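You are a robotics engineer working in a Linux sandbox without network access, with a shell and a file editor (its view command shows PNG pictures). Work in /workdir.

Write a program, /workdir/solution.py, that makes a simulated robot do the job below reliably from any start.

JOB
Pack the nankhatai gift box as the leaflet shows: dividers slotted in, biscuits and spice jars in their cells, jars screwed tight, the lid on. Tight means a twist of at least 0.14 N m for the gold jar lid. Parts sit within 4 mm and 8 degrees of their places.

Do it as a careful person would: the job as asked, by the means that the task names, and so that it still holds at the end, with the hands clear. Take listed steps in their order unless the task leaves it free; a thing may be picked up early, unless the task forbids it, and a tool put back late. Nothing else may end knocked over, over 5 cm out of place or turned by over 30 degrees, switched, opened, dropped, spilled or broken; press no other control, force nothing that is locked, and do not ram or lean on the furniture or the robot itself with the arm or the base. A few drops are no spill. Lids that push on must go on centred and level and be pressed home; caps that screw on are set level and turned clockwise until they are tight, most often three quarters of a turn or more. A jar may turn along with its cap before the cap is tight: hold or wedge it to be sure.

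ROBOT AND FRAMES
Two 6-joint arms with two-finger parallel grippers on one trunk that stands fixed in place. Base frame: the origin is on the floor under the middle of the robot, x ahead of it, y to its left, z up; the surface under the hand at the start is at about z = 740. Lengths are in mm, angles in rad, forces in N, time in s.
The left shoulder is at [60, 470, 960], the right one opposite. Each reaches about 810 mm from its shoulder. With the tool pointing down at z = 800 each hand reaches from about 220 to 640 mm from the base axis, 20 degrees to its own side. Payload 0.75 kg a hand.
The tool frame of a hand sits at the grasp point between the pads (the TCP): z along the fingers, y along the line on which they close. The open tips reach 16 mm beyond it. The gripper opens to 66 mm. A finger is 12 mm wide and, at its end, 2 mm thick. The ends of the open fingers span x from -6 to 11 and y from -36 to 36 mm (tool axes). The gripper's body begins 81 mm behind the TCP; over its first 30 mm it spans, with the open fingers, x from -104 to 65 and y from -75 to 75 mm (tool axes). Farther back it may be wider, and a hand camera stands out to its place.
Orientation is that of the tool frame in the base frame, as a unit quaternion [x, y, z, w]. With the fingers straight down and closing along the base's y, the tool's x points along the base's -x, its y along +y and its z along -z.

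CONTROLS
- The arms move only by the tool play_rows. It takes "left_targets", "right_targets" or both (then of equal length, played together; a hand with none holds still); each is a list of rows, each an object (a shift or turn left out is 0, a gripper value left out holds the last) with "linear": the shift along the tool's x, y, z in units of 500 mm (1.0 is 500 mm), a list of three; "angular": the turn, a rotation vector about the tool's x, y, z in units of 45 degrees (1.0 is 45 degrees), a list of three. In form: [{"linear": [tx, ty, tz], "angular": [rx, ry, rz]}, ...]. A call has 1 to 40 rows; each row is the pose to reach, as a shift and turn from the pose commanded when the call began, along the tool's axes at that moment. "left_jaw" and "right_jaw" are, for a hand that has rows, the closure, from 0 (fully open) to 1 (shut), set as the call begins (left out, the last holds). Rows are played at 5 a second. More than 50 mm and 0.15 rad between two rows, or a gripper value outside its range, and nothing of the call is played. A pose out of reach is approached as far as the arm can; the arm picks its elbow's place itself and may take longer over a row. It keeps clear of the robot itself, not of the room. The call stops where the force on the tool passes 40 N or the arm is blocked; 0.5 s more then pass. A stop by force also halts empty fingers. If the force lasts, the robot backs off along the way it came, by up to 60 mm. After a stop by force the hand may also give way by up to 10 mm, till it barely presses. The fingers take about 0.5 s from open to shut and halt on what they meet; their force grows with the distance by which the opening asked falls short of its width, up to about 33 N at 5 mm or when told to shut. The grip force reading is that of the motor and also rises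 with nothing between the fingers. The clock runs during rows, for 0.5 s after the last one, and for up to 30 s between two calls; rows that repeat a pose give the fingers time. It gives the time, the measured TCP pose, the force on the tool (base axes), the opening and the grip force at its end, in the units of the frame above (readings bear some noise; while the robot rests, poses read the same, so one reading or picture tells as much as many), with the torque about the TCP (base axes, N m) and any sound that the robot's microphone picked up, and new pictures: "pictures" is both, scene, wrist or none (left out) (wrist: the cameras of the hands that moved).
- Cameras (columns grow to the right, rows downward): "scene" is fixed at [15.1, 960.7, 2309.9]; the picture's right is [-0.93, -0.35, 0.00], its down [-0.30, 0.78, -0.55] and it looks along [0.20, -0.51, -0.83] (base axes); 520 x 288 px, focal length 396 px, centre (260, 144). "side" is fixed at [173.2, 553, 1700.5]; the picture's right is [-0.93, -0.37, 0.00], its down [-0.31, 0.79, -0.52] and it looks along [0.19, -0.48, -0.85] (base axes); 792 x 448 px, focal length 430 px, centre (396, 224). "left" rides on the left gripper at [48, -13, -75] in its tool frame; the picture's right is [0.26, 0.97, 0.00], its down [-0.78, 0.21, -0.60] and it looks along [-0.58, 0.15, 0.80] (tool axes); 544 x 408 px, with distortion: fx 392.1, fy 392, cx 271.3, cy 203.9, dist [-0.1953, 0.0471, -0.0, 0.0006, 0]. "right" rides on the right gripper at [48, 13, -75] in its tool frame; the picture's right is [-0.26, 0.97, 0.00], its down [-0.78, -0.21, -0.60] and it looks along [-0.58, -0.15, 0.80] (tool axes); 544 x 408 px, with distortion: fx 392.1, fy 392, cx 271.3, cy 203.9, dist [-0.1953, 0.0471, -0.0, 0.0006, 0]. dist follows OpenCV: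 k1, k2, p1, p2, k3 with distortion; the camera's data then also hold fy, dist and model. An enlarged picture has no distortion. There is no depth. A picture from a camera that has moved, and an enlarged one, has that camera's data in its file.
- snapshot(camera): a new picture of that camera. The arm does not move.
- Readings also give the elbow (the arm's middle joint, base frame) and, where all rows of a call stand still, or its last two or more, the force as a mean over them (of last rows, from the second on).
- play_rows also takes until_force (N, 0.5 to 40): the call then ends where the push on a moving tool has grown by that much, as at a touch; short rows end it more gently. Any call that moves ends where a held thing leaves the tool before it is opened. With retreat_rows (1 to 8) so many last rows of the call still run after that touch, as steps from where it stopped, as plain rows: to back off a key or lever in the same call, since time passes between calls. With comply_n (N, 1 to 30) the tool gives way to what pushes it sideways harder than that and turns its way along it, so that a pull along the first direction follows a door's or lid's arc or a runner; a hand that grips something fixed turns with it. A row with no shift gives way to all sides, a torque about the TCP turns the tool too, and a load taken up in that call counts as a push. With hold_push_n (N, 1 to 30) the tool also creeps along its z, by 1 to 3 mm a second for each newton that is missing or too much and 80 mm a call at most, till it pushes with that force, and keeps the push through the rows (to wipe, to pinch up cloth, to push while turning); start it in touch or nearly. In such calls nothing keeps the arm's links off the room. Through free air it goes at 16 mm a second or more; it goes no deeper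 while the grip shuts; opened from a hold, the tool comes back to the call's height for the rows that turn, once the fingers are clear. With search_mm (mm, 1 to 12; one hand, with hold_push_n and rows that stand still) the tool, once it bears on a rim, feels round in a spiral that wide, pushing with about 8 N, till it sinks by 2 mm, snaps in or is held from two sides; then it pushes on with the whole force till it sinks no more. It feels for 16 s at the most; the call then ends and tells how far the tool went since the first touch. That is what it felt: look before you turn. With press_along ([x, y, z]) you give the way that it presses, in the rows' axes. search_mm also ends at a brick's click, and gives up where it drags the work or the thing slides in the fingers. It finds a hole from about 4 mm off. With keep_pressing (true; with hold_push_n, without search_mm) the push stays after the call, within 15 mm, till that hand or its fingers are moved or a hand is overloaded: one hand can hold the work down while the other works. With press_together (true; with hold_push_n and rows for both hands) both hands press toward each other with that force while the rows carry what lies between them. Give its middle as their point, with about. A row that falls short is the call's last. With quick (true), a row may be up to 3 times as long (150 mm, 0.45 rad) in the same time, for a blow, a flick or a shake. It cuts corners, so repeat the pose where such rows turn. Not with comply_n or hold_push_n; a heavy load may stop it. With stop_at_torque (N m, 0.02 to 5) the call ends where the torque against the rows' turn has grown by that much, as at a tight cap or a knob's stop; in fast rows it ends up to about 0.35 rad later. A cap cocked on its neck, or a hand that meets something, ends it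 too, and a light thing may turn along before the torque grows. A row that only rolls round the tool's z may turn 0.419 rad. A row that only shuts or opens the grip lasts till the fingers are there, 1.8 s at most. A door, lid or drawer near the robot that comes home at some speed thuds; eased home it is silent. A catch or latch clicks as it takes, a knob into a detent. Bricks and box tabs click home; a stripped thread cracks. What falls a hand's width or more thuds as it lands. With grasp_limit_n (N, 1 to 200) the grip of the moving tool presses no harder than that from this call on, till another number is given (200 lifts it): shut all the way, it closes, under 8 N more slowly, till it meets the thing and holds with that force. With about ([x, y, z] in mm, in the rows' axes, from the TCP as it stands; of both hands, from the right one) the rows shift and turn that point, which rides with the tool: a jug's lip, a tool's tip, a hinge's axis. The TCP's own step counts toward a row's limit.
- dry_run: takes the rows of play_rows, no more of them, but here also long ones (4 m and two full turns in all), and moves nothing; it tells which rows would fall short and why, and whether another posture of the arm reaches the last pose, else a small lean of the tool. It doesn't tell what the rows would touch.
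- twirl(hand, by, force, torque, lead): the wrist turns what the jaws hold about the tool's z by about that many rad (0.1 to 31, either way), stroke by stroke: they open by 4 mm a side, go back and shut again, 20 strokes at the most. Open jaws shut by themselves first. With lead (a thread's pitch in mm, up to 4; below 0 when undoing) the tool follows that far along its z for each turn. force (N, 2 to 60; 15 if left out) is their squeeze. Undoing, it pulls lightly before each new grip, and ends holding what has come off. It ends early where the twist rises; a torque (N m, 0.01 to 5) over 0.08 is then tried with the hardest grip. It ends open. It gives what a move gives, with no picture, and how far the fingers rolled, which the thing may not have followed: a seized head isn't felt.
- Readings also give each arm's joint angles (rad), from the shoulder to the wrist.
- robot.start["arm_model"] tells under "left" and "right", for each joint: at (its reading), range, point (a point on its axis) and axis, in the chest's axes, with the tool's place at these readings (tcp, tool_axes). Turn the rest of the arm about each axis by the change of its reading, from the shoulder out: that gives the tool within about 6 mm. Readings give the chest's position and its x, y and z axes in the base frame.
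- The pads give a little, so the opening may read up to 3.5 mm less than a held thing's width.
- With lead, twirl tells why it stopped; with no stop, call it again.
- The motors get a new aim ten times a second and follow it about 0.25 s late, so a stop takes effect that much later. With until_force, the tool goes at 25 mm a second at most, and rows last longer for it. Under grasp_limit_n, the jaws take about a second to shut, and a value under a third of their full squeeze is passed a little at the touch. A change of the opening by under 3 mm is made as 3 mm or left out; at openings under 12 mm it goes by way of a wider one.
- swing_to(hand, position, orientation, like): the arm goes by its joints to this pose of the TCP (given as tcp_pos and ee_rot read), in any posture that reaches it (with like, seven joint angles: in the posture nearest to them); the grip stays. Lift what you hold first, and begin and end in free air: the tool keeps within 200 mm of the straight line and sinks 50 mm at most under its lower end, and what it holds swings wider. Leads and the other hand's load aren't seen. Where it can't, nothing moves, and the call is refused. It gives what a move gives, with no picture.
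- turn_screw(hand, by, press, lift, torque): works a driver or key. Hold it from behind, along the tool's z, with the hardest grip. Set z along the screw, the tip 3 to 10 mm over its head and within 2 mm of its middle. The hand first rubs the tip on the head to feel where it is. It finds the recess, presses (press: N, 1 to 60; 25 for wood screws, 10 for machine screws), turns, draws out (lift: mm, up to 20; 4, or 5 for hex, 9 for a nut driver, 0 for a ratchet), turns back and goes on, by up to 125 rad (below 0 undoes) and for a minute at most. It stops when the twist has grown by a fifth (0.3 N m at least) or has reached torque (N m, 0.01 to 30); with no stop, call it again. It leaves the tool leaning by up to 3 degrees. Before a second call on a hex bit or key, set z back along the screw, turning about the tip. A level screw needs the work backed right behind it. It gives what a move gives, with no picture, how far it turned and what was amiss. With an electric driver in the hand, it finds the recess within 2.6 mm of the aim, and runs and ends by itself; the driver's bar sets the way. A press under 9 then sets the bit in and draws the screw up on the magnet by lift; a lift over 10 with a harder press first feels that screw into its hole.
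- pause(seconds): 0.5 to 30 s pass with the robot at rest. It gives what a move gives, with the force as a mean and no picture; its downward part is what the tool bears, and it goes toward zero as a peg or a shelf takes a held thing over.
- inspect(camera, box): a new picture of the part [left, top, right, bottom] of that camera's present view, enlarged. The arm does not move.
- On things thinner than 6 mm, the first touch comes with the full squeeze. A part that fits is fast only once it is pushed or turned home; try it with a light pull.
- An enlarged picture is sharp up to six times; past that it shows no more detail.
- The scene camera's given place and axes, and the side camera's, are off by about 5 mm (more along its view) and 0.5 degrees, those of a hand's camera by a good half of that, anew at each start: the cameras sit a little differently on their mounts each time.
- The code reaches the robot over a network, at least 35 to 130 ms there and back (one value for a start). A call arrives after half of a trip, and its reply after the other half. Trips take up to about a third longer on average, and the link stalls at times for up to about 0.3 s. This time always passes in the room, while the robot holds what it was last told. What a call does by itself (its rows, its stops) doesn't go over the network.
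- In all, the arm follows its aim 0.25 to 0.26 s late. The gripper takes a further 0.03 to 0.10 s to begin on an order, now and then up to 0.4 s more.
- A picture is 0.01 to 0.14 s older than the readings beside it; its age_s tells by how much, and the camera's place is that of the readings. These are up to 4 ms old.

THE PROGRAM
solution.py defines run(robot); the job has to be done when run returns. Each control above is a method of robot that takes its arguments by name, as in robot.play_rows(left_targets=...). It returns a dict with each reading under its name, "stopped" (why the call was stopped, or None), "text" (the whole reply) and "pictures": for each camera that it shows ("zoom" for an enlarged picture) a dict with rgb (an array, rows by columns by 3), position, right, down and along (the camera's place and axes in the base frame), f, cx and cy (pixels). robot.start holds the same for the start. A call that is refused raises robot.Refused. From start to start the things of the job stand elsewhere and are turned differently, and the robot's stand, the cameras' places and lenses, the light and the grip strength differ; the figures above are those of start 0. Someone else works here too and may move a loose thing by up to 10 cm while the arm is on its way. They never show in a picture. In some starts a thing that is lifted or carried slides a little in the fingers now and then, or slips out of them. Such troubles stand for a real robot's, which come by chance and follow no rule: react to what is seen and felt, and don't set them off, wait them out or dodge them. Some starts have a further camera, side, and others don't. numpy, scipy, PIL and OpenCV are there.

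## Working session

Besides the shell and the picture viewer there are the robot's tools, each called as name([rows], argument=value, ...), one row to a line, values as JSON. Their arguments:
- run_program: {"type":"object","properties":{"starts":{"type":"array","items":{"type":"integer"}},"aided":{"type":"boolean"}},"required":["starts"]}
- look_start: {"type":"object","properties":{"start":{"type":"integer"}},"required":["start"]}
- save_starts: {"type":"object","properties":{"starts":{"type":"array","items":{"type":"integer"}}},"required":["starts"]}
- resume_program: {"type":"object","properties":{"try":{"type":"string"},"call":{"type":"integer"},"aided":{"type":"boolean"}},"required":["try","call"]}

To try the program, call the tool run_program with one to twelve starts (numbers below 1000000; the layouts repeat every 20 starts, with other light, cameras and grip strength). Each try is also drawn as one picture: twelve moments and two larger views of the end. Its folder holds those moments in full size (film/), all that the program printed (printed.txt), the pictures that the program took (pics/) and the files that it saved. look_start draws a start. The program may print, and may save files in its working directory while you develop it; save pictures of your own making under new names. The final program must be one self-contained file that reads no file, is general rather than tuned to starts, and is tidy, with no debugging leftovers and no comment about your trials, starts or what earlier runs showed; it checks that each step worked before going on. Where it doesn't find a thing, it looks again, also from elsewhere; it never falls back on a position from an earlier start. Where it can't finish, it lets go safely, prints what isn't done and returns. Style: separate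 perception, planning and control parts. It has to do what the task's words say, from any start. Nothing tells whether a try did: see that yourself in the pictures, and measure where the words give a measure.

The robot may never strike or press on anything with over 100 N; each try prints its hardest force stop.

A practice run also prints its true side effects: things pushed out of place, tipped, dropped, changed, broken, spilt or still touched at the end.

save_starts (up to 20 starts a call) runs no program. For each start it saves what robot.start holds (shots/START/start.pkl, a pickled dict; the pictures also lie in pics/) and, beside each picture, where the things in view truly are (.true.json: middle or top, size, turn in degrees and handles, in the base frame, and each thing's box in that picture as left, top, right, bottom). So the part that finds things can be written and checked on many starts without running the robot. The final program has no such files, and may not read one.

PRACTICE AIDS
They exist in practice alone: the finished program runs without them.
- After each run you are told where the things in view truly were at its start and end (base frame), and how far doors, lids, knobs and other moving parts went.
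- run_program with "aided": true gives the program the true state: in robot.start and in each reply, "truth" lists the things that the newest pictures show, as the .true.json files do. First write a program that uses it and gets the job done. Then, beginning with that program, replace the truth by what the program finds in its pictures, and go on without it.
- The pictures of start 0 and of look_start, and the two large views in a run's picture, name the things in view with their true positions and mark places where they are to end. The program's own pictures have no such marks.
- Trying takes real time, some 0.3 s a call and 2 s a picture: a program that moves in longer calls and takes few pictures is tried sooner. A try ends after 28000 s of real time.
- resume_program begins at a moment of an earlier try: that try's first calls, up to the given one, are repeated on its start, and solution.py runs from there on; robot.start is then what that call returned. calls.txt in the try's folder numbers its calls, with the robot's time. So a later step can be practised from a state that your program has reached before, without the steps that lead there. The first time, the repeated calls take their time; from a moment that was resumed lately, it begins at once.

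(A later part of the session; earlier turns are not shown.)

```bash
cd /workdir && python3 inj.py 065 | head -120
```

```text
065_start302
   long INJECT [ 1.9 -0.2 -0.3]
       -1 -1 | hold 40.1 
   long INJECT [2.5 1.1 0.2]
       0 0 | hold -2.1 
   short INJECT [1.8 0.7 0.8]
       4 w 2 | hold -1.7 
   short INJECT [ 3.5  0.6 -0. ]
       1 1 | hold -2.7 
065_start408
   long INJECT [-4.3  0.6 -0.4]
       11 w 11 w 10 10 w 10 10 | hold -1.7 true along -3.0 across -0.0 z 10 yaw 1 tilt 6
         *** Trouble: the long divider can't be lined up.
   long INJECT [ 0.2  0.3 -0.6]
       16 w 13 w -1 -1 | hold -2.1 
   long INJECT [-3.7  1.5 -0. ]
       20 w 10 w 8 8 w 9 9 | hold 12.7 true along -3.7 across -0.8 z 10 yaw 1 tilt 6
         LEVELLED [-0.1 0.1 0.1 -0.0 -0.1 -0.2] [(([-2.8, -0.7,  0.4]), 1)]
       9 w 8 w 8 8 w 9 9 | hold 12.6 true along -4.0 across -2.2 z 10 yaw 3 tilt 7
         LEVELLED [-0.1 -0.0 0.1 -0.0 -0.3 -0.2] [(([-2. , -0.8, -0.1]), 0)]
       20 w 2 | hold 12.5 
   short INJECT [-1.1  0.9  0.8]
       14 w 13 w 13 13 w 13 13 | hold -2.1 true along 4.4 across 0.7 z 12 yaw 1 tilt 175
         LEVELLED [-0.1 0.2 0.2 -0.0 -0.2 -0.1] [(([-2.3, -1.6, -1. ]), 179)]
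       -0 -0 | hold -2.2 
065_start412
   long INJECT [-3.8  0.  -0.8]
       9 w 9 w 9 9 w 9 9 | hold 11.9 true along 4.0 across -0.4 z 10 yaw 0 tilt 6
         *** Trouble: the long divider can't be lined up.
   long INJECT [4.3 2.1 0.9]
       13 w 13 w 12 12 w 2 1 | hold 13. 
   long INJECT [-4.1 -1.8 -0.6]
       12 w 12 w 12 12 w 12 12 | hold -18.1 true along -4.3 across -3.2 z 10 yaw -2 tilt 6
         LEVELLED [0.1 -0.4 0.1 0.0 0.1 -0.2] [(([ 6.2, -0.2, -0.9]), 1)]
       12 w 12 w 12 12 w 12 12 | hold -18. true along -6.6 across -3.6 z 10 yaw -2 tilt 7
         LEVELLED [-0.1 -0.2 2.6 0.1 -0.3 -0.1] [(([ 6.3,  0.3, -0.7]), 1)]
       20 w 11 w 6 0 | hold -18.2 
   short INJECT [-3.3 -0.7  0.7]
       14 w 14 w 13 1 | hold -2.7 
065_start413
   long INJECT [1.1 0.4 0.4]
       -0 -0 | hold -1.3 
   long INJECT [-1.8 -0.7  0.8]
       4 w 0 | hold 13.5 
   short INJECT [3.2 0.9 0.1]
       7 w 0 | hold -0.9 
   short INJECT [-0.4 -0.7 -0.8]
       12 w 2 | hold -1.3 
         *** The short divider isn't in its place.
065_start414
   long INJECT [-2.8  0.6  0.3]
       20 w 11 w 3 0 | hold 0.2 
   long INJECT [-3.1 -1.8 -0.8]
       8 w 8 w 8 8 w 8 8 | hold 13.4 true along -2.9 across -1.8 z 10 yaw 2 tilt 6
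         LEVELLED [-0.3 -0.0 0.2 -0.0 -0.8 -0.1] [(([-3.2, -0.6,  1.2]), 5)]
       8 w 8 w 8 8 w 9 8 | hold 13.1 true along -7.0 across -0.2 z 10 yaw 1 tilt 7
         LEVELLED [0.0 0.0 0.0 -0.0 0.0 -0.0] [(([-3.6, -0.6,  0.2]), 0)]
       4 w -1 | hold 13.1 
   short INJECT [ 0.6 -0.8  0.9]
       10 w 1 | hold -2.3 
   short INJECT [-4.   0.6 -1. ]
       14 w 13 w 14 14 w 13 13 | hold -1. true along 3.3 across 0.2 z 12 yaw -1 tilt 175
         LEVELLED [0.2 0.1 1.0 -0.0 0.5 -0.1] [(([-4.7, -0.2, -0.1]), 180)]
       13 w 12 w 12 12 w 12 12 | hold -0.7 true along 3.7 across 0.3 z 12 yaw 0 tilt 175
         LEVELLED [-0.3 -0.1 0.0 0.0 -0.5 -0.1] [(([-5.5, -0.2, -0. ]), 180)]
       20 w 12 w -1 -1 | hold -1. 
065_start420
   long INJECT [-1.8 -1.7 -0.7]
       20 w 16 w 9 9 w 9 9 | hold 13.6 true along 4.6 across 0.0 z 10 yaw -1 tilt 6
         *** Trouble: the long divider can't be lined up.
   long INJECT [-4.   1.  -0.5]
       9 w 9 w 9 9 w 9 9 | hold 13.2 true along 0.3 across 3.3 z 10 yaw -2 tilt 6
         *** Trouble: the long divider can't be lined up.
   long INJECT [-3.3  1.9  0.7]
       8 w 8 w 8 8 w 7 7 | hold 14.8 true along 3.8 across 3.3 z 10 yaw -1 tilt 7
         *** Trouble: the long divider can't be lined up.
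         *** Trouble: the long divider is no longer where it was.
065_start439
   long INJECT [-3.5 -2.1  0.2]
       10 w 9 w 10 9 w 9 9 | hold 13.8 true along 2.5 across 0.2 z 10 yaw -1 tilt 6
         *** Trouble: the long divider can't be lined up.
   long INJECT [-1.9 -2.   0.8]
       9 w 9 w 8 8 w 0 0 | hold 13.9 
   long INJECT [1.2 0.9 0.5]
       3 1 | hold -1. 
         *** The long divider isn't in its place.
   long INJECT [ 1.  -0.8 -0.7]
       11 w 12 w 11 11 w 12 12 | hold -4.1 true along -0.4 across 4.3 z 10 yaw -2 tilt 6
         LEVELLED [-0.1 -0.0 0.9 -0.0 -0.1 0.1] [(([-5.5,  1.4, -0.5]), 0)]
       0 0 | hold -4.1 
065_start441
   long INJECT [ 4.5 -0.1  0.5]
       12 w 12 w 12 12 w 12 12 | hold 12.4 true along -7.3 across -1.1 z 10 yaw 0 tilt 7
         *** Trouble: the long divider can't be lined up.
   long INJECT [0.1 1.1 0.3]
       -0 -0 | hold 12.6 
   long INJECT [1.3 0.2 0.1]
       0 0 | hold 39. 
   short INJECT [-2.2  2.  -0.1]
       21 w 21 w 5 0 | hold -0.2 
```

```bash
cd /workdir && cat src/g_plan.py | sed -n 1,440p; cat lg.sh; cat inject.py
```

```text
# =============================================================================
# Planning: grips, and what a pose of the hand costs
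# =============================================================================

@dataclass
class Grip:
    """How a part is held and put in its place."""
    tips: float         # height of the fingertips over the part's foot
    width: float        # of the part between the pads
    opening: float      # of the hand on its way to the part
    release: float      # the opening that lets it go
    force: float
    entry: float = 21   # the height over its place at which it may first touch something
    press: float = 0    # the push that seats it
    slack: float = 4    # how high over its place it may seem to be when it is seated
    doubt: float = 0    # how much higher it is still let go, because it may have taken hold of what is under it
    hover: float = 36   # the height over its place at which it is lined up
    drop: float = 0     # the height over its place to which it is lowered without pressing
    circles: tuple = ()         # the radii in which it is rubbed about while an end of it lies on the box's rim
    aims: tuple = ((0, 0),) * 6     # how far beside its place it is aimed, try after try
    offsets: tuple = (0,)
    lifts: tuple = (0,)
    yaws: tuple = (0,)
    leans: tuple = (0,)


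DIVIDER_GRIP = Grip(9, 2.5, 20, 14, 200, press=8, slack=3.5, doubt=1, circles=(4, 6),
                    aims=((0, 0), (0, 0), (2.5, 0), (-2.5, 0), (0, 1.3), (0, -1.3),
                          (2.5, 1.3), (-2.5, -1.3), (2.5, -1.3), (-2.5, 1.3)),
                    offsets=(0, -15, 15, -41, 41, -73, 73), lifts=(0, 4),
                    leans=np.r_[-21:-15:3, -15:-9:2, -9:9:3, 9:15:2, 15:22:3] * DEG)
SHOULDER_GRIP = Grip(23, 46, 64, 53, 20, press=1.5)
GRIPS = {LONG: DIVIDER_GRIP, SHORT: DIVIDER_GRIP, CLOSED_JAR: SHOULDER_GRIP,
         JAR: Grip(19, 46, 64, 53, 20, slack=8, drop=4),
         TIGHT_JAR: Grip(39, 42, 54, 54, 200, press=1.5, yaws=(0, np.pi / 4)),
         CAP: Grip(3, 42, 60, 52, 200, entry=6.5, press=2.5, slack=2, doubt=2.4, hover=24, drop=2),
         BISCUIT: Grip(11.5, 49, 62, 53, 4, slack=13, drop=9),
         LID: Grip(60, 24, 45, 45, 200, press=18, slack=3, hover=60, yaws=np.arange(0, 180, 15) * DEG)}
FLAT_GRIP = Grip(-3, 21, 36, 36, 8, offsets=(-70, -50, 50, 70), yaws=(0, np.pi))
FALLEN_GRIPS = {LONG: FLAT_GRIP, SHORT: FLAT_GRIP, JAR: Grip(17, 46, 64, 64, 20, yaws=(0, np.pi)),
                CAP: Grip(1, 42, 56, 56, 20), BISCUIT: Grip(17, 48.5, 60, 60, 4, lifts=(0, 5), yaws=(0, np.pi))}
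GRIPS.update({shape: FALLEN_GRIPS[standing] for standing in FALLEN for shape in FALLEN[standing]})
WALL_GRIP = Grip(BOX_RIM - 12, 8, 20, 18, 25)
GRIPS_IN_CELL = {JAR: replace(SHOULDER_GRIP, opening=53), BISCUIT: Grip(23, 43.5, 54, 52, 4)}
TWIST_GRIP = Grip(41.5, 42, 54, 54, 200, press=1)
ROLL_LIMIT = 2.85
JOINT_MARGINS = np.array([0.1, 0.035, 0.33, 0.1, 0.1, 0.1])
WEDGE_TURN = 23 * DEG       # how far a jar turns before its corners wedge in its cell
TILTS = np.arange(-36, 37, 6) * DEG

HAND_BLOCKS = [Block(pose((56, 0, -83)), np.array([9, 28, 10])), Block(pose((0, 0, -93)), np.array([28, 72, 12])),
               Block(pose((-67, 0, -119)), np.array([37, 35, 16])), Block(pose((0, 0, -170)), np.array([42, 42, 30]))]
HAND_BODY = np.vstack([block.faces(16) for block in HAND_BLOCKS])


def hand_points(opening):
    levels = (16, 12, 8, 3, -3, -10, -18, -28, -38, -50, -70)
    return np.vstack([finger_points(opening, sign, levels, 4) for sign in (-1, 1)] + [HAND_BODY])


ROBOT_CORNER = np.array([188.0, 845.0])     # x and z; the arms won't take a hand behind and below it
HAND_CORNERS = np.vstack([block.faces(np.inf) for block in HAND_BLOCKS[:3]]
                         + [finger_points(54, sign, (16, -10, -30, -50)) for sign in (-1, 1)])


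def hand_blocks(tool, opening):
    pieces = [finger_points(opening, sign, levels) for sign in (-1, 1)
              for levels in ((16, 4), (4, -10), (-10, -30), (-30, -50), (-50, -70))]
    fingers = [Block(pose((piece.min(0) + piece.max(0)) / 2), np.ptp(piece, 0) / 2) for piece in pieces]
    return [Block(tool @ block.pose, block.half) for block in HAND_BLOCKS + fingers]


def hold_at(tips, yaw, tilt):
    """Tool poses with the fingers' ends over these points, tilted about the line on which they close."""
    rotation = rot_z(yaw) @ rot_y(-tilt) @ TOOL_DOWN
    rise = PAD_HALF * (np.cos(tilt) + abs(np.sin(tilt)))
    return pose(tips + np.multiply.outer(rise, EZ) - rotation @ PAD, rotation)


def intrusion(kinematics, joints):
    """How deep the hand gets into the room that the robot keeps free round its own body."""
    points = apply_each(kinematics.forward(joints), HAND_CORNERS)[..., ::2]
    return np.maximum((ROBOT_CORNER - points).min(-1).max(-1), 0)


def stretch(model, tools):
    """A hand works best with its elbow well bent and away from the robot's body; out of reach costs infinity."""
    q, is_near = model.joints(tools), tools[..., 0, 3] < ROBOT_CORNER[0] + 150
    low, high = model.kinematics.limits.T
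    cost = np.array((np.maximum(1.0 - q[..., 2], 0) / 0.27) ** 2 + 0.02 * q[..., 5] ** 2)
    cost[is_near] += (intrusion(model.kinematics, q[is_near]) / 2) ** 2
    return np.where(np.all((q > low + JOINT_MARGINS) & (q < high - JOINT_MARGINS), -1), cost, np.inf)


def strain(model, tools):
    """The stretch, and more for a hand that isn't upright."""
    return stretch(model, tools) + (tilt_of(tools) / (22 * DEG)) ** 2


def clearances(tools, points, blocks):
    """The least distance of these points of the tool from each block that is near, for each pose."""
    placed = apply_each(tools, points)
    near = [block for block in blocks if block.distance(tools[:, :3, 3]).min() < norm(points).max() + 30]
    return np.stack([block.distance(placed).min(-1) for block in near] + [np.full(len(tools), 99.0)], -1)


def effort(model, tools, opening, blocks, room=5.0):
    """The strain of each pose, and more where the hand has less than this room."""
    cost = strain(model, tools)
    worth = cost < cost.min() + 12
    if blocks and worth.any():
        lack = np.maximum(room - clearances(tools[worth], hand_points(opening), blocks), 0)
        cost[worth] += ((lack / (0.5 * room)) ** 2).sum(-1)
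    return np.where(worth, cost, np.inf)


# =============================================================================
# Planning: where to look from, and the way there
# =============================================================================

ROW_TURN = 0.11
SIGHT = unit(np.array([0, -0.27, 1]))   # in the camera's axes: the part of the picture that the fingers leave free


def heading(model, point):
    away = point - model.kinematics.shoulder
    return np.arctan2(away[1], away[0])


def viewpoint(model, blocks, target, distance, out=0, aside=0, roll=0, facing=None):
    """The tool pose nearest to these wishes (in degrees) from which the camera has the target in view."""
    outward = rot_z(heading(model, target))
    wish = ((outward if facing is None else rot_z(facing))
            @ rot_y(-out * DEG) @ rot_x(aside * DEG) @ rot_z(roll * DEG) @ TOOL_DOWN)
    more_out, farther = grid(range(0, 60, 4), (1, 1.1, 1.2, 1.35, 1.5, 1.8, 2.2)).T
    rotation = outward @ rot_y(-more_out * DEG) @ outward.T @ wish
    seen = apply(model.mount, np.outer(distance * farther, SIGHT))
    tools = pose(target - np.einsum("nij,nj->ni", rotation, seen), rotation)
    cost = (more_out / 15 + 4 * (farther - 1) + 1e-3 * strain(model, tools) + 2 * (model.joints(tools)[:, 2] < 0.5)
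            + np.maximum(25 - clearances(tools, hand_points(66), blocks).min(-1), 0))
    return tools[cost.argmin()] if cost.min() < 20 else None


def line(model, a, b, step):
    """Joint angles along the straight way between two true poses."""
    change = difference(b, a)
    count = int(np.ceil(max(norm(change[:3]) / step, norm(change[3:]) / ROW_TURN, 1e-3)))
    return [model.joints(nudged(a, change * k / count)) for k in range(1, count + 1)]


def sweep(kinematics, a, b, step=35.0, angle=ROW_TURN):
    """Joint angles along the straight way between two sets of joint angles."""
    change = np.diff(kinematics.forward(np.linspace(a, b, 21)), axis=0)
    shift, turned = norm(change[:, :3, 3]).max(), norm(change[:, :3, :3].reshape(-1, 9)).max() / np.sqrt(2)
    return list(np.linspace(a, b, 1 + int(np.ceil(20 * max(shift / step, turned / angle, 1e-3))))[1:])


def route(model, start, target, points, blocks):
    """Joint angles of a way up, across and down on which these points of the tool keep clear."""
    far = norm(target[:2, 3] - start[:2, 3]) > 120
    ways = []
    for floor in np.arange(72 if far else 0, 260, 18) + TABLE:
        up, over = (shifted(tool, max(0, floor - apply(tool, points)[:, 2].min()) * EZ) for tool in (start, target))
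        across = sweep(model.kinematics, model.joints(up), model.joints(over))
        room = clearances(model.tool(np.array([model.joints(up)] + across)), points, blocks).min()
        ways.append((min(room, 12) - 0.01 * floor, up, over, across))
        if room > 12:
            break
    _, up, over, across = max(ways, key=lambda way: way[0])
    rise = line(model, start, up, 25) + [model.joints(up)] if up[2, 3] > start[2, 3] + 1 else []
    fall = [model.joints(over)] + line(model, over, target, 15) if over[2, 3] > target[2, 3] + 1 else []
    return rise + across + fall


# =============================================================================
# Planning: how to take a part and how to put it in
# =============================================================================

@dataclass
class Option:
    """The ways in which one hand can take a part: as it will hold it, as it takes it, and what that costs."""
    model: HandModel
    holds: np.ndarray
    grasps: np.ndarray
    costs: np.ndarray


def grip_for(scene, thing):
    """In the box the hand opens less, and its fingers have to stay over the dividers."""
    grip = GRIPS[thing.shape]
    if not scene.is_inside(thing):
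        return grip
    if thing.shape in GRIPS_IN_CELL and scene.in_box(thing)[2, 3] < BOX_FLOOR + 4:
        return GRIPS_IN_CELL[thing.shape]
    return replace(grip, opening=grip.release)


def take_option(model, scene, thing, roughly=False):
    """A divider at the edge of reach may be taken by a hand that leans; it straightens as it comes free.

    The deeper such a grip, the more it binds the divider in its holder.
    """
    grip, blocks = grip_for(scene, thing), [] if roughly else scene.obstacles(thing)
    offset, lift, yaw, tilt = grid(grip.offsets, grip.lifts, grip.yaws, TILTS).T
    holds = hold_at(np.outer(offset, EX) + np.outer(grip.tips + lift, EZ), yaw, tilt)
    leans, pivot = np.array(grip.leans, float), pose((grip.tips + PAD_HALF) * EZ)
    changes = (pivot @ pose(rotation=rot_x(leans)) @ inverse(pivot))[:, None] @ thing.shape.alike
    grasps = changes.reshape(-1, 4, 4) @ holds[:, None]
    binding = np.outer(1 - lift / 10, np.repeat(leans / (4 * DEG), thing.shape.turns) ** 2)
    costs = (effort(model, thing.pose @ grasps, grip.opening, blocks) + binding
             + ((offset / 70) ** 2 + lift / 3)[:, None])
    keep = np.isfinite(costs.min(1))
    return Option(model, holds[keep], grasps[np.arange(len(holds)), costs.argmin(1)][keep], costs.min(1)[keep])


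def held_option(model, hold):
    return Option(model, hold[None], hold[None], np.zeros(1))


def choose_thing(models, scene, step):
    """The loose part for this step: one that lies amiss in the box or has fallen over, else the easiest to take."""
    def cost(thing):
        options = [take_option(model, scene, thing) for model in models]
        amiss = norm((scene.in_box(thing) - step.place)[:2, 3]) / 100 - 100 if scene.is_inside(thing) else 0
        return min(option.costs.min(initial=np.inf) for option in options) + amiss - 50 * thing.shape.is_fallen
    return min(scene.loose(step.kind), key=cost, default=None)


def placing_effort(model, scene, thing, step, holds):
    grip = GRIPS[thing.shape]
    tools = scene.box @ shifted(scene.place_for(step), grip.drop * EZ) @ thing.shape.alike @ holds[:, None]
    return effort(model, tools, grip.release, scene.obstacles(thing), room=3.5)


def meeting_places():
    """Poses between the hands, high over the table, in which a part may go from one to the other."""
    x, y, z, yaw, tilt = grid((330, 380, 430), (-40, 0, 40), (180, 260), range(0, 360, 15), range(-36, 37, 12)).T
    return flat_pose(x, y, TABLE + z, yaw * DEG) @ pose(rotation=rot_y(tilt * DEG))


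def offering_effort(model, thing, holds):
    """What it costs to hold out a fallen part, for each hold and meeting place.

    The hand comes from its own side, and its wrist has to stay high over the table.
    """
    places, holds = meeting_places(), inverse(thing.shape.standing) @ holds
    tools = places @ holds[:, None]
    across = -np.sign(model.kinematics.shoulder[1]) * tools[..., 1, 2]
    from_above = np.maximum(-holds[:, 2, 2:3], 0)
    wrist = tools[..., 2, 3] - model.kinematics.hand * tools[..., 2, 2] - TABLE
    return (stretch(model, tools) + (np.maximum(0.7 - across, 0) / 0.15) ** 2 + (from_above / 0.1) ** 2
            + (tilt_of(places) / (15 * DEG)) ** 2 + (np.maximum(150 - wrist, 0) / 8) ** 2)


def plan_handover(giver, taker, scene, load):
    """The pose of the tool that holds out a fallen part, and that of the other tool on the standing part."""
    thing, places = load.thing, meeting_places()
    grip, hold = GRIPS[thing.kind.shape], inverse(thing.shape.standing) @ load.hold
    holds = hold_at(np.outer(grip.offsets[:3], EX) + grip.tips * EZ, 0.0, 0.0)
    grasps = (thing.kind.shape.alike[:, None] @ holds).reshape(-1, 4, 4)
    room = clearances(grasps, hand_points(grip.opening), hand_blocks(hold, load.grip.width)).min(1)
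    costs = (offering_effort(giver, thing, load.hold[None]).T + stretch(taker, places[:, None] @ grasps)
             + (np.maximum(25 - room, 0) / 8) ** 2)
    for index in np.argsort(costs.min(1))[:40]:
        tool = places[index] @ hold
        if costs[index].min() < 40 and clearances(tool[None], HAND_BODY, scene.obstacles(thing)).min() > 15:
            return tool, grasps[costs[index].argmin()]
    return None


def plan_grasp(model, scene, thing, step):
    """The cost of the best way for this hand to pack the thing, and the tool's pose on the thing."""
    option = take_option(model, scene, thing)
    if not len(option.costs):
        return np.inf, None
    later = (offering_effort(model, thing, option.holds) if thing.shape.is_fallen
             else placing_effort(model, scene, thing, step, option.holds))
    costs = option.costs + later.min(1)
    return costs.min(), option.grasps[costs.argmin()]


def plan_place(model, scene, thing, step, hold):
    """The cost of the best way to put in the thing as it is held, and its pose in the box then."""
    costs = placing_effort(model, scene, thing, step, hold[None])[0]
    return costs.min(), scene.place_for(step) @ thing.shape.alike[costs.argmin()]


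def plan_rest(model, scene, step, load):
    """A step that stands the held divider on one of the two walls that run along its place."""
    rests = [replace(step, place=flat_pose(*normal[:2] * (BOX_OUTER + BOX_INNER) / 2, BOX_RIM, yaw_of(step.place)))
             for _, normal, along in walls() if abs(along @ step.place[:3, 0]) > 0.5]
    return min(rests, key=lambda rest: plan_place(model, scene, load.thing, rest, load.hold)[0])


def upright(model, tips, roll):
    """The upright tool pose with the fingers' ends round this point and the wrist rolled to this angle."""
    tool = model.tool(np.r_[model.joints(hold_at(tips, 0.0, 0.0))[:5], roll])
    return hold_at(tips, yaw_of(tool @ pose(rotation=TOOL_DOWN)), 0.0)


def twist_costs(model, boxes, step):
    return 2 * strain(model, pose((boxes @ step.place)[..., :3, 3] + PAD[2] * EZ, TOOL_DOWN))


# =============================================================================
# Planning: where to slide the box so that the hands reach into it
# =============================================================================

class BoxMap:
    """The places (x, y, yaw) to which the box can be slid, and the shortest way to each that keeps clear."""
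    AXES = np.arange(270, 700, 10), np.arange(-250, 251, 5), np.arange(-180, 180, 10) * DEG
    STRIDE = np.array([10, 5, 17])

    def __init__(self, scene):
        self.start = np.r_[scene.box[:2, 3], yaw_of(scene.box)]
        cells = grid(*self.AXES)
        overhang = beyond_table(scene.edges, cells) + 100
        room = self.room(scene, cells)
        first = (norm(cells[:, :2] - self.start[:2]) + 100 * abs(wrapped(cells[:, 2] - self.start[2]))).argmin()
        usable = (room > min(5, room[first] - 2)) & (overhang < max(30, overhang[first] + 1))
        self.cells, room, overhang = cells[usable], room[usable], overhang[usable]
        number = np.where(usable, np.cumsum(usable) - 1, -1)
        nodes = np.pad(number.reshape([len(axis) for axis in self.AXES]), [(1, 1), (1, 1), (0, 0)], constant_values=-1)
        links = []
        for move in grid(*[(-1, 0, 1)] * 3):
            other = np.roll(nodes, move.astype(int), (0, 1, 2))
            a, b = (side[(nodes >= 0) & (other >= 0)] for side in (nodes, other))
            links.append([norm(move * self.STRIDE) * (1 + np.maximum(14 - room[b], 0) / 4), a, b])
        length, a, b = np.concatenate(links, 1)
        graph = sparse.csr_matrix((length, (a.astype(int), b.astype(int))), (len(room), len(room)))
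        length, self.previous = sparse.csgraph.dijkstra(graph, indices=number[first], return_predecessors=True)
        self.goals = np.flatnonzero(np.isfinite(length) & (room > 9) & (self.cells[:, 0] < 560)
                                    & ((room < 16) | (self.cells[:, 1] % 20 == 0)))
        self.places = flat_pose(*self.cells[self.goals, :2].T, TABLE, self.cells[self.goals, 2])
        self.drawback = ((np.maximum(overhang, 0) / 50) ** 2 + length / 800)[self.goals]

    @staticmethod
    def room(scene, cells):
        """The distance of the box's foot from everything else, at each of these places."""
        corner, step = np.array([100.0, -420.0]), 2.0
        spots = np.stack(np.broadcast_arrays(*np.ogrid[100:860:step, -420:420:step], TABLE), -1)
        blocks = scene.fixtures + [thing.blocks()[0] for thing in scene.loose() if not scene.is_inside(thing)]
        free = np.min([block.aside(spots) for block in blocks] + [np.full(spots.shape[:2], 99.0)], 0)
        foot = box_blocks(np.eye(4))[0].faces(15)
        foot = foot[(foot[:, 2] < 1) & np.any(abs(foot[:, :2]) > BOX_FOOT - 1, 1)]
        room, rotations = np.inf, rot_z(cells[:, 2])[:, :2]
        for point in foot:
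            x, y = np.rint((cells[:, :2] + rotations @ point - corner) / step).astype(int).T
            room = np.minimum(room, free[x, y])
        return room

    def path(self, goal):
        """Poses of the box on its way to one of the places."""
        nodes = [self.goals[goal]]
        while self.previous[nodes[-1]] >= 0:
            nodes.append(self.previous[nodes[-1]])
        way = np.vstack([self.start, self.cells[nodes[-2::-1] or nodes]])
        way[:, 2] = np.unwrap(way[:, 2])
        for _ in range(2):
            way[1:-1] = (way[:-2] + 2 * way[1:-1] + way[2:]) / 4
        return flat_pose(way[:, 0], way[:, 1], TABLE, way[:, 2])


def step_costs(models, scene, step, boxes, options=None):
    """What a step would cost with the box at each of these places."""
    if step.kind is None:
        return np.min([twist_costs(model, boxes, step) for model in models], 0)
    if options is None:
        options = [take_option(model, scene, thing, True) for model in models for thing in scene.loose(step.kind)]
    least = min((option.costs.min(initial=np.inf) for option in options), default=np.inf)
    places = step.place @ step.kind.shape.alike[::1 + step.kind.shape.turns // 12]
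    best, tried = np.full(len(boxes), np.inf), set()
    for option in sorted(options, key=lambda option: option.costs.min(initial=np.inf)):
        for hold, cost in zip(option.holds, option.costs):
            key = (option.model, hold.tobytes())
            if cost < least + 2.5 and key not in tried:
                tried.add(key)
                best = np.minimum(best, cost - least + strain(option.model, boxes[:, None] @ (places @ hold)).min(1))
    return best


def easiest_step(models, scene):
    """Of the steps that the leaflet allows now, the one that suits the box's place best. What fell goes first."""
    fallen = [thing.kind for thing in scene.things if thing.shape.is_fallen]
    return min(filter(scene.allows, scene.to_do()),
               key=lambda step: (step.kind not in fallen, step_costs(models, scene, step, scene.box[None])[0]))


def wall_holds():
    holds = []
    for axis, normal, along in walls():
        offset, yaw, tilt = grid(range(-72, 73, 12), np.array([0.5, -0.5] if axis == 0 else [0, 1]) * np.pi,
                                 np.array([-20, 0, 20]) * DEG).T
        middle = normal * (BOX_OUTER[axis] + BOX_INNER[axis]) / 2 + WALL_GRIP.tips * EZ
        holds.append(hold_at(middle + np.outer(offset, along), yaw, tilt))
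    return np.concatenate(holds)


@dataclass
class Slide:
    model: HandModel
    hold: np.ndarray    # the tool's pose on the box's wall
    path: np.ndarray    # the box's poses


def plan_slide(models, free_models, scene, step, options=None):
    """A slide of the box that eases this step and the next ones by enough to be worth it, or None."""
    if step_costs(models, scene, step, scene.box[None], options)[0] < 0.8:
        return None
    box_map = BoxMap(scene)
    boxes = np.concatenate([box_map.places, scene.box[None]])
    costs = np.minimum(step_costs(models, scene, step, boxes, options), 30 + norm(boxes[:, :2, 3]) / 50)
    for count, later in enumerate([other for other in scene.to_do() if other is not step][:6], 1):
        costs += 0.8 ** count * np.minimum(step_costs(models, scene, later, boxes), 2.5)
    gain = costs[-1] - costs[:-1] - box_map.drawback - 0.8
    yaws = box_map.cells[box_map.goals, 2]
    goals = [goal for yaw in np.unique(yaws) for goal in np.argsort(-gain * (yaws == yaw))[:4]
             if gain[goal] > 0 and yaws[goal] == yaw]
    holds, slides = wall_holds(), []
    for failed in scene.failed_holds[-4:]:
        holds = holds[norm((holds - failed)[:, :2, 3]) > 40]
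    for model in free_models if goals else ():
        first = effort(model, scene.box @ holds, WALL_GRIP.opening, scene.obstacles(), room=4.0)
        best = np.argsort(first)[:60]
        for goal in goals:
            path = box_map.path(goal)
            tools = path @ holds[best, None]
            jumps = abs(np.diff(model.joints(tools)[..., 5], axis=1)).max(1) > 1
            worth = gain[goal] - 0.25 * (first[best] + strain(model, tools).max(1)) - 99 * jumps
            slides += [(worth[k], Slide(model, holds[best[k]], path)) for k in np.argsort(-worth)[:3] if worth[k] > 0]
    outside = scene.fixtures + [block for thing in scene.loose() if not scene.is_inside(thing)
                                for block in thing.blocks()]
    for _, slide in sorted(slides, key=lambda slide: -slide[0]):
        if clearances(slide.path @ slide.hold, hand_points(WALL_GRIP.opening), outside).min() > 4:
            return slide
    return None
#!/bin/bash
# lg.sh run from to : compact log between two patterns
sed -n "/$2/,/$3/p" runs/$1/dev.txt | grep -v "in box.*moved \[ *-\?0\.[0-9]* *-\?0\.[0-9]* *\]  $" | grep -v " sight " | sed 's/^ *//; s/ gap [0-9.]*$//; s/the commanded pose.*//' | cut -c1-${4:-170}
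_line0=Packer.line_up; _rng=np.random.default_rng(os.getpid()); _errs={}
def _line1(s,arm,step):
    place=_line0(s,arm,step); t=arm.load.thing
    if t.shape in DIVIDERS:
        e=_errs.setdefault(D.steps,_rng.uniform(-1,1,3)*[4.5,2.2,1.0])
        if step in STEPS: log('  INJECT',e)
        place=place@flat_pose(e[0],e[1],0,e[2]*DEG)
    return place
Packer.line_up=_line1
```

```bash
cd /workdir && cat src/f_scene.py src/h_arm.py
```

```text
# =============================================================================
# Perception: what is known of the table, and what the leaflet asks for
# =============================================================================

@dataclass(eq=False)
class Step:
    """One thing to do. The leaflet orders the stages; within one, any order will do."""
    stage: int
    name: str
    kind: Kind              # of the part to put in; None where a jar is to be screwed tight
    place: np.ndarray       # the part's pose in the box
    jar: "Step" = None      # for a jar's lid: the step that packs the jar


def leaflet():
    def packing(stage, kind, x, y, yaw=0.0):
        return Step(stage, f"{kind.name} in its place", kind, flat_pose(x, y, BOX_FLOOR, yaw))

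    columns, row = (-62.5, 0.0, 62.5), 57.5
    dividers = [packing(1, LONG_DIVIDER, 0, side * GROOVE_AT[1]) for side in (1, -1)]
    dividers += [packing(2, SHORT_DIVIDER, side * GROOVE_AT[0], 0, np.pi / 2) for side in (1, -1)]
    jars = [packing(3, kind, x, 0) for kind, x in zip((SAFFRON, PISTACHIO, CLOVE), columns)]
    caps = [Step(4, f"lid on the {jar.kind.name}", JAR_CAP, shifted(jar.place, CAP_SET_ON * EZ), jar) for jar in jars]
    twists = [Step(5, f"{cap.jar.kind.name} screwed tight", None, cap.place, cap.jar) for cap in caps]
    biscuits = [packing(6, kind, x, side * row) for side in (1, -1)
                for kind, x in zip((COCOA, ROSE, CARDAMOM)[::side], columns)]
    return dividers + jars + caps + twists + biscuits + [packing(7, BOX_LID, 0, 0)]


STEPS = leaflet()
UPRIGHT_READING = flat_pose(0, 0, 0, -np.pi / 2)    # of the box's two like poses, the one nearer to this counts
# A jar that is still open and its loose lid have more leeway, for the jar is set right when it is screwed tight.
LEEWAY = {JAR: (11, 3, 20), CLOSED_JAR: (11, 3, 25), CAP: (7, 3, 13), TIGHT_JAR: (2.7, 3, 5.5), BISCUIT: (2.6, 3, 6)}
KINDS = [BOX_LID] + list(dict.fromkeys(step.kind for step in STEPS[:-1] if step.kind))


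@dataclass(eq=False)
class Thing:
    kind: Kind
    pose: np.ndarray
    packed: Step = None     # the step that it has fulfilled
    shape: Shape = None     # a jar's shape tells how far its lid has come

    def __post_init__(self):
        self.shape = self.shape or self.kind.shape

    @property
    def middle(self):
        return apply(self.pose, self.shape.middle * EZ)

    @property
    def is_capped(self):
        return self.shape in (CLOSED_JAR, TIGHT_JAR)

    @property
    def play(self):
        """How far it may be from where it was packed, along and about its own axes."""
        return [1, 0.7, 2, 0.003, 0.03, 0.01] if self.shape in DIVIDERS else [1.5, 1.5, 0.1, 0.001, 0.001, 0.04]

    def blocks(self):
        return self.shape.blocks(self.pose)

    def covers(self, point, margin=0.0):
        return self.blocks()[0].aside(point) < margin


class Scene:
    """The box, the parts and what else stands on the table."""
    TABLE_BLOCK = Block(pose((600, 0, TABLE - 100)), np.array([600.0, 1200, 100]))
    UNKNOWN = Block(pose((600, 0, TABLE)), np.array([600.0, 1200, 85]))
    FARTHEST = 735.0    # no hand can take what lies farther ahead

    def __init__(self):
        self.box = None
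        self.things = []
        self.traces = []    # where things were before they went missing
        self.misses = []    # the kinds and places of all things that weren't there on a closer look
        self.upset = set()  # the kinds of which a thing may have fallen over
        self.hand = []      # the blocks of a hand that holds a part out to the other
        self.failed_holds = []      # the tool's poses on the box where it didn't get hold of the wall
        self.edges, self.fixtures = None, [self.UNKNOWN]

    def obstacles(self, *without):
        blocks = [block for thing in self.things if thing not in without for block in thing.blocks()] + self.hand
        return [self.TABLE_BLOCK] + self.fixtures + blocks + ([] if self.box is None else box_blocks(self.box))

    def loose(self, kind=None):
        return [thing for thing in self.things if not thing.packed and kind in (None, thing.kind)]

    def packed(self):
        return [thing for thing in self.things if thing.packed]

    def packed_for(self, step):
        return next((thing for thing in self.things if thing.packed is step), None)

    def is_done(self, step):
        thing = self.packed_for(step.jar or step)
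        wanted = (CLOSED_JAR, TIGHT_JAR) if step.kind else (TIGHT_JAR,)
        return thing is not None and (not step.jar or thing.shape in wanted)

    def to_do(self):
        return [step for step in STEPS if not self.is_done(step)]

    def allows(self, step):
        """Whether all that the leaflet puts before this step is done."""
        return all(other.stage >= step.stage for other in self.to_do())

    def missing(self, kind):
        """How many things of this kind are neither known nor used up."""
        known = [thing for thing in self.things if thing.kind is kind or kind is JAR_CAP and thing.is_capped]
        return sum(step.kind is kind for step in STEPS) - len(known)

    def in_box(self, thing):
        return inverse(self.box) @ thing.pose

    def is_inside(self, thing):
        return np.all(abs(self.in_box(thing)[:2, 3]) < BOX_OUTER)

    def is_covered(self, jar):
        """Whether a loose lid hides this open jar."""
        return jar.shape is JAR and any(cap.shape is CAP and cap.covers(jar.middle) for cap in self.things)

    def place_for(self, step):
        """Where the step's part belongs, in the box's frame; a cap follows its jar."""
        jar = step.jar and self.packed_for(step.jar)
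        return flat_pose(*self.in_box(jar)[:2, 3], step.place[2, 3]) if jar else step.place

    def move_box(self, seen):
        """Takes the box, with all that is in it, to where it has been seen."""
        box = flat_pose(*seen[:2, 3], TABLE, yaw_of(seen))
        for thing in self.things:
            if thing.packed or self.is_inside(thing):
                thing.pose = box @ self.in_box(thing)
        self.box = box

    def screens(self):
        return [block for thing in self.things for block in thing.shape.screens(thing.pose)]

    def screens_near(self, thing, *without):
        near = [other for other in self.things if other not in (thing, *without) and other.shape is not LID
                and other.covers(thing.middle, 120)]
        walls_too = box_blocks(self.box)[1:] if thing.shape is not LID else []
        return [block for other in near for block in other.blocks()] + walls_too + self.hand

    def outline(self, eye):
        """The outline of the box with the dividers that are in it."""
        out = box_outline(eye)
        for thing in self.packed():
            if thing.shape in DIVIDERS:
                out.include(thing.shape.outline, thing.packed.place, eye)
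        return out

    def refit_box(self, picture, leeway=3.5, weakest=0.33):
        """Brings the box's pose up to date if the picture shows it within this leeway, and tells whether it does.

        One stretch of its walls looks much like another, so edges of both directions have to match.
        """
        fit = fit_outline([picture], self.outline, self.box, [5, 5, 1, 0.004, 0.004, 0.05], (20, 12, 6, 3, 2),
                          self.screens())
        is_seen = fit.good(0.45, 30) and fit.weakest >= weakest and norm((fit.pose - self.box)[:2, 3]) < leeway
        if is_seen:
            self.move_box(fit.pose)
        return is_seen

    def refit(self, thing, picture, spread, *without):
        """Brings a thing's pose up to date if the picture shows it clearly, and gives the fit."""
        near, far = (fit_outline([picture], thing.shape.outline, thing.pose, spread, reaches,
                                 self.screens_near(thing, *without), axes=thing.pose[:3, :3])
                     for reaches in ((4, 2), (14, 8, 4, 2)))
        fit = far if far.merit > 1.25 * near.merit else near
        if thing.shape.is_clear(fit):
            thing.pose = squared_up(picture, fit.pose) if thing.shape is TIGHT_JAR else fit.pose
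        return fit

    def shapes_of(self, kind):
        return [kind.shape] + FALLEN.get(kind.shape, []) * (kind in self.upset)

    def refind(self, thing, pictures):
        """Brings a loose thing's pose up to date if the pictures show it about where it was, and tells whether so."""
        spot, found = flat_pose(*thing.middle, yaw_of(thing.pose)), []
        for shape in [thing.shape] if thing.is_capped else self.shapes_of(thing.kind):
            fit = fit_resting(pictures, shape, spot, self.supports(shape, thing.middle), self.screens_near(thing))
            is_kind = not shape.is_strip or divider_kind(pictures[0], shape, fit.pose) is thing.kind
            if shape.is_clear(fit) and is_kind and shape.credit(fit) > 0.4 and self.can_rest(shape, fit.pose):
                found.append((shape.credit(fit), shape, shape.nearest(fit.pose, thing.pose)))
        if found:
            _, thing.shape, thing.pose = max(found, key=lambda sighting: sighting[0])
        return bool(found)

    def shows(self, picture, thing):
        """Whether the picture shows a packed thing's colour, and not that of what lies under it."""
        pixels = picture.project(apply(thing.pose, thing.shape.top * EZ + 8 * RADIAL))
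        seen = np.median(sample(picture.tones, pixels[None])[0], 0)
        under = thing.packed.jar.kind.colour if thing.packed.jar else EMPTY_CELL
        return picture.shows(pixels).all() and thing.kind.colour.likeness(seen) > under.likeness(seen)

    def misfit(self, thing, step):
        """How far the thing is from the step's place: aside, in height and in angle."""
        places, at = self.place_for(step) @ thing.shape.alike, self.in_box(thing)
        off = apply(at, thing.shape.middle * EZ) - apply(places[0], thing.shape.middle * EZ)
        askew = min(norm(difference(at, place)[3:]) for place in places) if thing.shape.turns < 24 else tilt_of(at)
        return np.array([norm(off[:2]), abs(off[2]), askew / DEG])

    def is_in_place(self, thing):
        return np.all(self.misfit(thing, thing.packed) < LEEWAY.get(thing.shape, (3.3, 3, 6)))

    def is_in_cell(self, thing, step):
        """Whether a part stands on the floor of its cell, so that a nudge will set it right."""
        return (thing.shape in (TIGHT_JAR, BISCUIT) and tilt_of(thing.pose) < 8 * DEG
                and np.all(self.misfit(thing, step) < (10, 4, 45)))

    def lose(self, thing):
        self.things.remove(thing)
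        self.traces.append(np.r_[thing.middle[:2], TABLE])
        self.misses.append((thing.kind, thing.middle))
        self.upset.add(thing.kind)

    def is_vacant(self, point, shape):
        """Whether a thing may be found here. What has fallen may lie across walls and parts of another build."""
        tall = [block for block in self.fixtures if block.half[2] > MAT]
        tall += [] if shape.is_fallen else box_blocks(self.box)[1:]
        rivals = [thing for thing in self.things if not shape.is_fallen or thing.shape.is_strip == shape.is_strip]
        return (beyond_table(self.edges, point) < 0 and point[0] < self.FARTHEST
                and all(block.aside(point) > 10 for block in tall)
                and not any(thing.covers(point, 8) for thing in rivals))

    def supports(self, shape, point):
        """The heights of what a thing may stand on at this point."""
        if box_blocks(self.box)[0].aside(point) < 0:
            return [TABLE + BOX_FLOOR]
        aside = min((block.aside(point) for block in self.fixtures if block.half[2] < MAT), default=np.inf)
        return [TABLE] * bool(aside > -8) + [TABLE + MAT] * bool(aside < shape.length / 2 + 8)

    def can_rest(self, shape, at):
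        """Whether a thing can lie at this pose; what seems to float or to be sunk is a thing of another kind."""
        supports = self.supports(shape, at[:3, 3])
        heaped = shape.is_fallen or box_blocks(self.box)[0].aside(at[:3, 3]) < (LID_HALF[0] if shape is LID else 15)
        return min(supports) - 6 < at[2, 3] < max(supports) + 6 + JAR_TOP * heaped

    def spots(self, kind, shape, pictures, area):
        """The likeliest places of what is missing of this kind.

        After a fall, a biscuit may show only its paper case and a cap may look darker.
        """
        colours = [kind.colour] + [PAPER] * (shape in FALLEN[BISCUIT])
        for colour in colours + [SHADED_GOLD] * (kind in self.upset & {JAR_CAP}):
            spots = [spot for spot in spots_of(shape, colour, pictures, area)
                     if self.is_vacant(spot[:3, 3], shape) and clearest(pictures, spot[:3, 3], 1)]
            yield from spots[:self.missing(kind) + (7 if colour is PAPER else 4)]

    def take_stock(self, pictures, area=WORK_AREA):
        """Finds the parts that are neither packed nor known already; the clearest sightings count first."""
        found = []
        for kind in filter(self.missing, KINDS):
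            for shape, spot in [(shape, spot) for shape in self.shapes_of(kind)
                                for spot in self.spots(kind, shape, pictures, area)]:
                point = spot[:3, 3]
                screens = self.screens_near(Thing(kind, spot, shape=shape))
                fit = fit_resting(clearest(pictures, point, 4), shape, spot, self.supports(shape, point), screens)
                doubts = sum(missed is kind and norm(place - point) < 25 for missed, place in self.misses)
                is_seen = fit.good(shape.proof * (0.85 + 0.15 * doubts), 70 if shape.is_fallen else 20)
                if is_seen and self.can_rest(shape, fit.pose):
                    score = shape.credit(fit) / kind.shape.proof - 0.3 * doubts
                    found.append((score, Thing(kind, fit.pose, shape=shape)))
        for _, thing in sorted(found, key=lambda sighting: -sighting[0]):
            if self.missing(thing.kind) and self.is_vacant(thing.middle, thing.shape):
                self.things.append(thing)


def divider_kind(picture, shape, at):
    """Which kind of divider the picture shows at this pose: their outlines are much alike, their colours aren't."""
    pixels = picture.project(apply(at, np.outer(np.arange(-80, 81, 5), EX) + shape.middle * EZ))
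    seen = sample(picture.tones, pixels[None])[0][picture.shows(pixels)]
    return max((LONG_DIVIDER, SHORT_DIVIDER), key=lambda kind: kind.colour.likeness(seen).sum())


def pinched(hold, planned):
    """The tool's pose on a thing once the pads have closed: square to it and midway."""
    axis = unit(planned[:3, 1] * [1, 1, 0])
    rotation, pad = aligning(hold[:3, 1], axis) @ hold[:3, :3], apply(hold, PAD)
    return pose(pad - axis * (axis @ pad) - rotation @ PAD, rotation)


def refit_hold(picture, tool, shape, hold):
    """The tool's pose on what it holds, as the picture shows it. The thing may have slid or swung between the pads."""
    def fit(spread, reaches, swing=0 * EX):
        start = tool @ pose(PAD, turn(swing)) @ pose(-PAD) @ inverse(hold)
        return fit_outline([picture], shape.outline, tool @ inverse(hold), spread, reaches, (), start, tool[:3, :3])

    spin = 0.02 if shape is LID else 0.005
    swings = [0 * EX, 0.14 * EY, -0.14 * EY] + [0.07 * EZ, -0.07 * EZ] * (shape is LID)
    near = fit([0.6, 0.4, 0.4, 0.003, 0.003, spin], (4, 2))
    far = max((fit([4, 0.7, 4, 0.01, 0.1, 2 * spin], (14, 8, 4, 2), swing) for swing in swings),
              key=lambda candidate: candidate.merit)
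    best = far if far.merit > 1.4 * near.merit and far.share > 0.78 else near
    return inverse(best.pose) @ tool if best.good(0.5, 12) else hold


# =============================================================================
# Control: one arm
# =============================================================================

class Trouble(Exception):
    """Something is not as it should be, so the step has to be begun anew."""


class Blocked(Trouble):
    """The force on a hand has passed its limit."""


@dataclass
class Load:
    thing: Thing
    grip: Grip
    hold: np.ndarray    # the tool's pose on the thing
    origin: np.ndarray  # where the thing was taken from


class Arm:
    """Moves one hand to true poses, making up for the sag and the friction of its joints."""
    OPEN = 66.0
    STICKINESS = 0.8
    STIFFNESS = np.array([180, 180, 180, 20, 20, 7])
    REVERSAL = np.array([0.7, 0.7, 1.5, 2, 2, 2]) / 1000

    def __init__(self, robot, side):
        self.robot, self.side, self.other = robot, side, None
        self.kinematics = Kinematics(robot.start, side)
        self.load = None
        self.read(robot.start)
        self.model = HandModel(self.kinematics, self.reading, robot.start["pictures"][side])
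        self.rest = pose((300, 450 * np.sign(self.kinematics.shoulder[1]), 1000), TOOL_DOWN)
        self.cast = np.zeros(3, np.float32)
        self.drag = np.zeros(6)
        self.command = self.joints + self.lag(self.joints, self.drag)

    def read(self, reply):
        self.reading = pose(reply[self.side + "_tcp_pos"],
                            Rotation.from_quat(reply[self.side + "_ee_rot"]).as_matrix())
        self.joints = self.kinematics.inverse(self.reading)
        self.gap = reply[self.side + "_finger_gap"]
        self.torque = np.array(reply[self.side + "_torque"])
        if self.load:
            self.load.thing.pose = self.tool @ inverse(self.load.hold)

    def call(self, targets, opening=None, **options):
        options[self.side + "_targets"] = [{"linear": (step[:3, 3] / 500).tolist(),
                                            "angular": (rotvec(step) / (np.pi / 4)).tolist()} for step in targets]
        if opening is not None:
            options[self.side + "_jaw"] = float(np.clip(1 - opening / self.OPEN, 0, 1))
        try:
            reply = self.robot.play_rows(**options)
        except self.robot.Refused as refusal:
            raise Trouble(f"the {self.side} arm refused to move: {refusal}") from refusal
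        self.read(reply)
        self.other.read(reply)
        if reply["stopped"]:
            self.command = self.joints.copy()
            raise (Blocked if "force" in reply["stopped"] else Trouble)(reply["stopped"])

    @property
    def tool(self):
        return self.model.tool(self.joints)

    def lag(self, q, drag):
        """Command less reading for each joint; drag is +1 or -1 by the way that it last moved."""
        upper, fore = np.sin(q[1] + self.kinematics.crank), np.sin(q[1] + q[2])
        hand = 0.2 * (fore * np.cos(q[4]) + np.cos(q[1] + q[2]) * np.sin(q[4]) * np.cos(q[3]))
        sag = np.array([0, -14 * upper - 12 * fore - 29 * hand, -7 * fore + 4 * hand, 0, -13 * hand, 0])
        friction = np.array([2.2, 8 + 9 * abs(upper) + 5 * hand, 5.4, 2.8, 3.2, 2.2])
        return (sag + drag * friction * self.STICKINESS) / 1000

    def play(self, commands, opening=None, hold=1):
        """Sends joint commands as rows."""
        rows = [self.command]
        for command in commands:
            rows += sweep(self.kinematics, rows[-1], command, 46.0, 0.14)
        rows = np.array(rows[1:] + rows[-1:] * hold)
        for part in np.array_split(rows, np.ceil(len(rows) / 40)):
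            self.call(inverse(self.kinematics.forward(self.command)) @ self.kinematics.forward(part), opening)
            self.command = part[-1]

    def follow(self, path, touch=False, **options):
        """Plays a path of joint angles. With touch, a lag at its end counts as contact, not as drift."""
        before, commands = self.joints, []
        for previous, q in zip([self.joints] + path, path):
            self.drag = np.clip(self.drag + (q - previous) / self.REVERSAL, -1, 1)
            commands.append(q + self.lag(q, self.drag))
        self.play(commands, **options)
        if not touch:
            self.settle(before)

    def settle(self, before):
        """Takes the arm's place in free air as the new base of the friction model."""
        sag = self.lag(self.joints, 0)
        held = np.clip((self.command - self.joints - sag) / (self.lag(self.joints, 1) - sag), -1, 1)
        self.drag = np.where(abs(self.joints - before) > 0.003, self.drag, held)
        self.command = self.joints + self.lag(self.joints, self.drag)

    def move(self, target, step=8.0, **options):
        self.follow(line(self.model, self.tool, target, step), **options)

    def reach(self, target):
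        """Moves to the target, and once more if the hand has come to rest beside it, unless something bears it."""
        for _ in range(3):
            before = self.joints
            self.move(target, step=5, touch=True)
            miss = (self.tool - target)[:3, 3]
            if miss[2] > 7:
                break
            self.settle(before)
            if norm(miss * [1, 1, 0.4]) < 1.1:
                break

    def wiggle(self, target, radii=(1.2, 2.2)):
        """Circles round the target (clockwise for a radius below 0), so that a caught edge can find its way."""
        ways = np.vstack([RADIAL[::6] * [abs(radius), radius, 0] for radius in radii] + [0 * EX])
        self.follow(list(self.model.joints(shifted(target, ways))), touch=True)

    def rise(self, height):
        self.move(shifted(self.tool, height * EZ), step=6.0)

    def press(self, target, force, roll=0.0):
        """Bears down on what the hand touches, straight over the target, and rolls the wrist on by this much."""
        over = shifted(target, (self.tool - target)[2, 3] * EZ)
        q, lower = self.model.joints(shifted(over, np.outer([0, -3], EZ)))
        self.drag = np.clip(self.drag + (lower - q) / self.REVERSAL, -1, 1)
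        heights = self.kinematics.forward(q + 1e-3 * np.eye(7, 6))[:, 2, 3]
        command = q + self.lag(q, self.drag) - force * (heights[:6] - heights[6]) / self.STIFFNESS
        self.play([np.r_[command[:5], self.command[5] + roll]], hold=2)

    def relax(self):
        """Stops pushing, so that the hand won't spring away when it lets go."""
        self.drag = np.zeros(6)
        self.play([self.joints + self.lag(self.joints, 0)])

    def shut(self, grip):
        self.call([np.eye(4)], 0, grasp_limit_n=grip.force)
        if not self.holds(grip):
            raise Trouble(f"the {self.side} hand has shut to {self.gap} mm instead of {grip.width} mm")

    def holds(self, grip):
        return max(grip.width - 4.5, 0.3 * grip.width) < self.gap < grip.width + 2

    def open(self, opening):
        self.load = None
        self.call([np.eye(4)], opening)

    def picture(self):
        shot = self.robot.snapshot(camera=self.side)["pictures"][self.side]
        picture = Picture(shot, self.tool @ self.model.mount, self.cast)
        for sign in (-1, 1):
            picture.hide(apply(self.tool, finger_points(self.gap, sign)))
        return picture

    def twist(self):
        """The clockwise torque that the wrist puts on what it holds, beyond its own friction."""
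        return (self.STIFFNESS[5] * (self.command[5] - self.joints[5] - 0.008) + self.torque[2] - 0.03) / 2
```

```bash
cd /workdir && grep -n "lined up" -B 32 runs/065_start441/printed.txt | cut -c1-200 | head -60
```

```text
1-The long divider has caught on something.
2:Trouble: the long divider can't be lined up.
```

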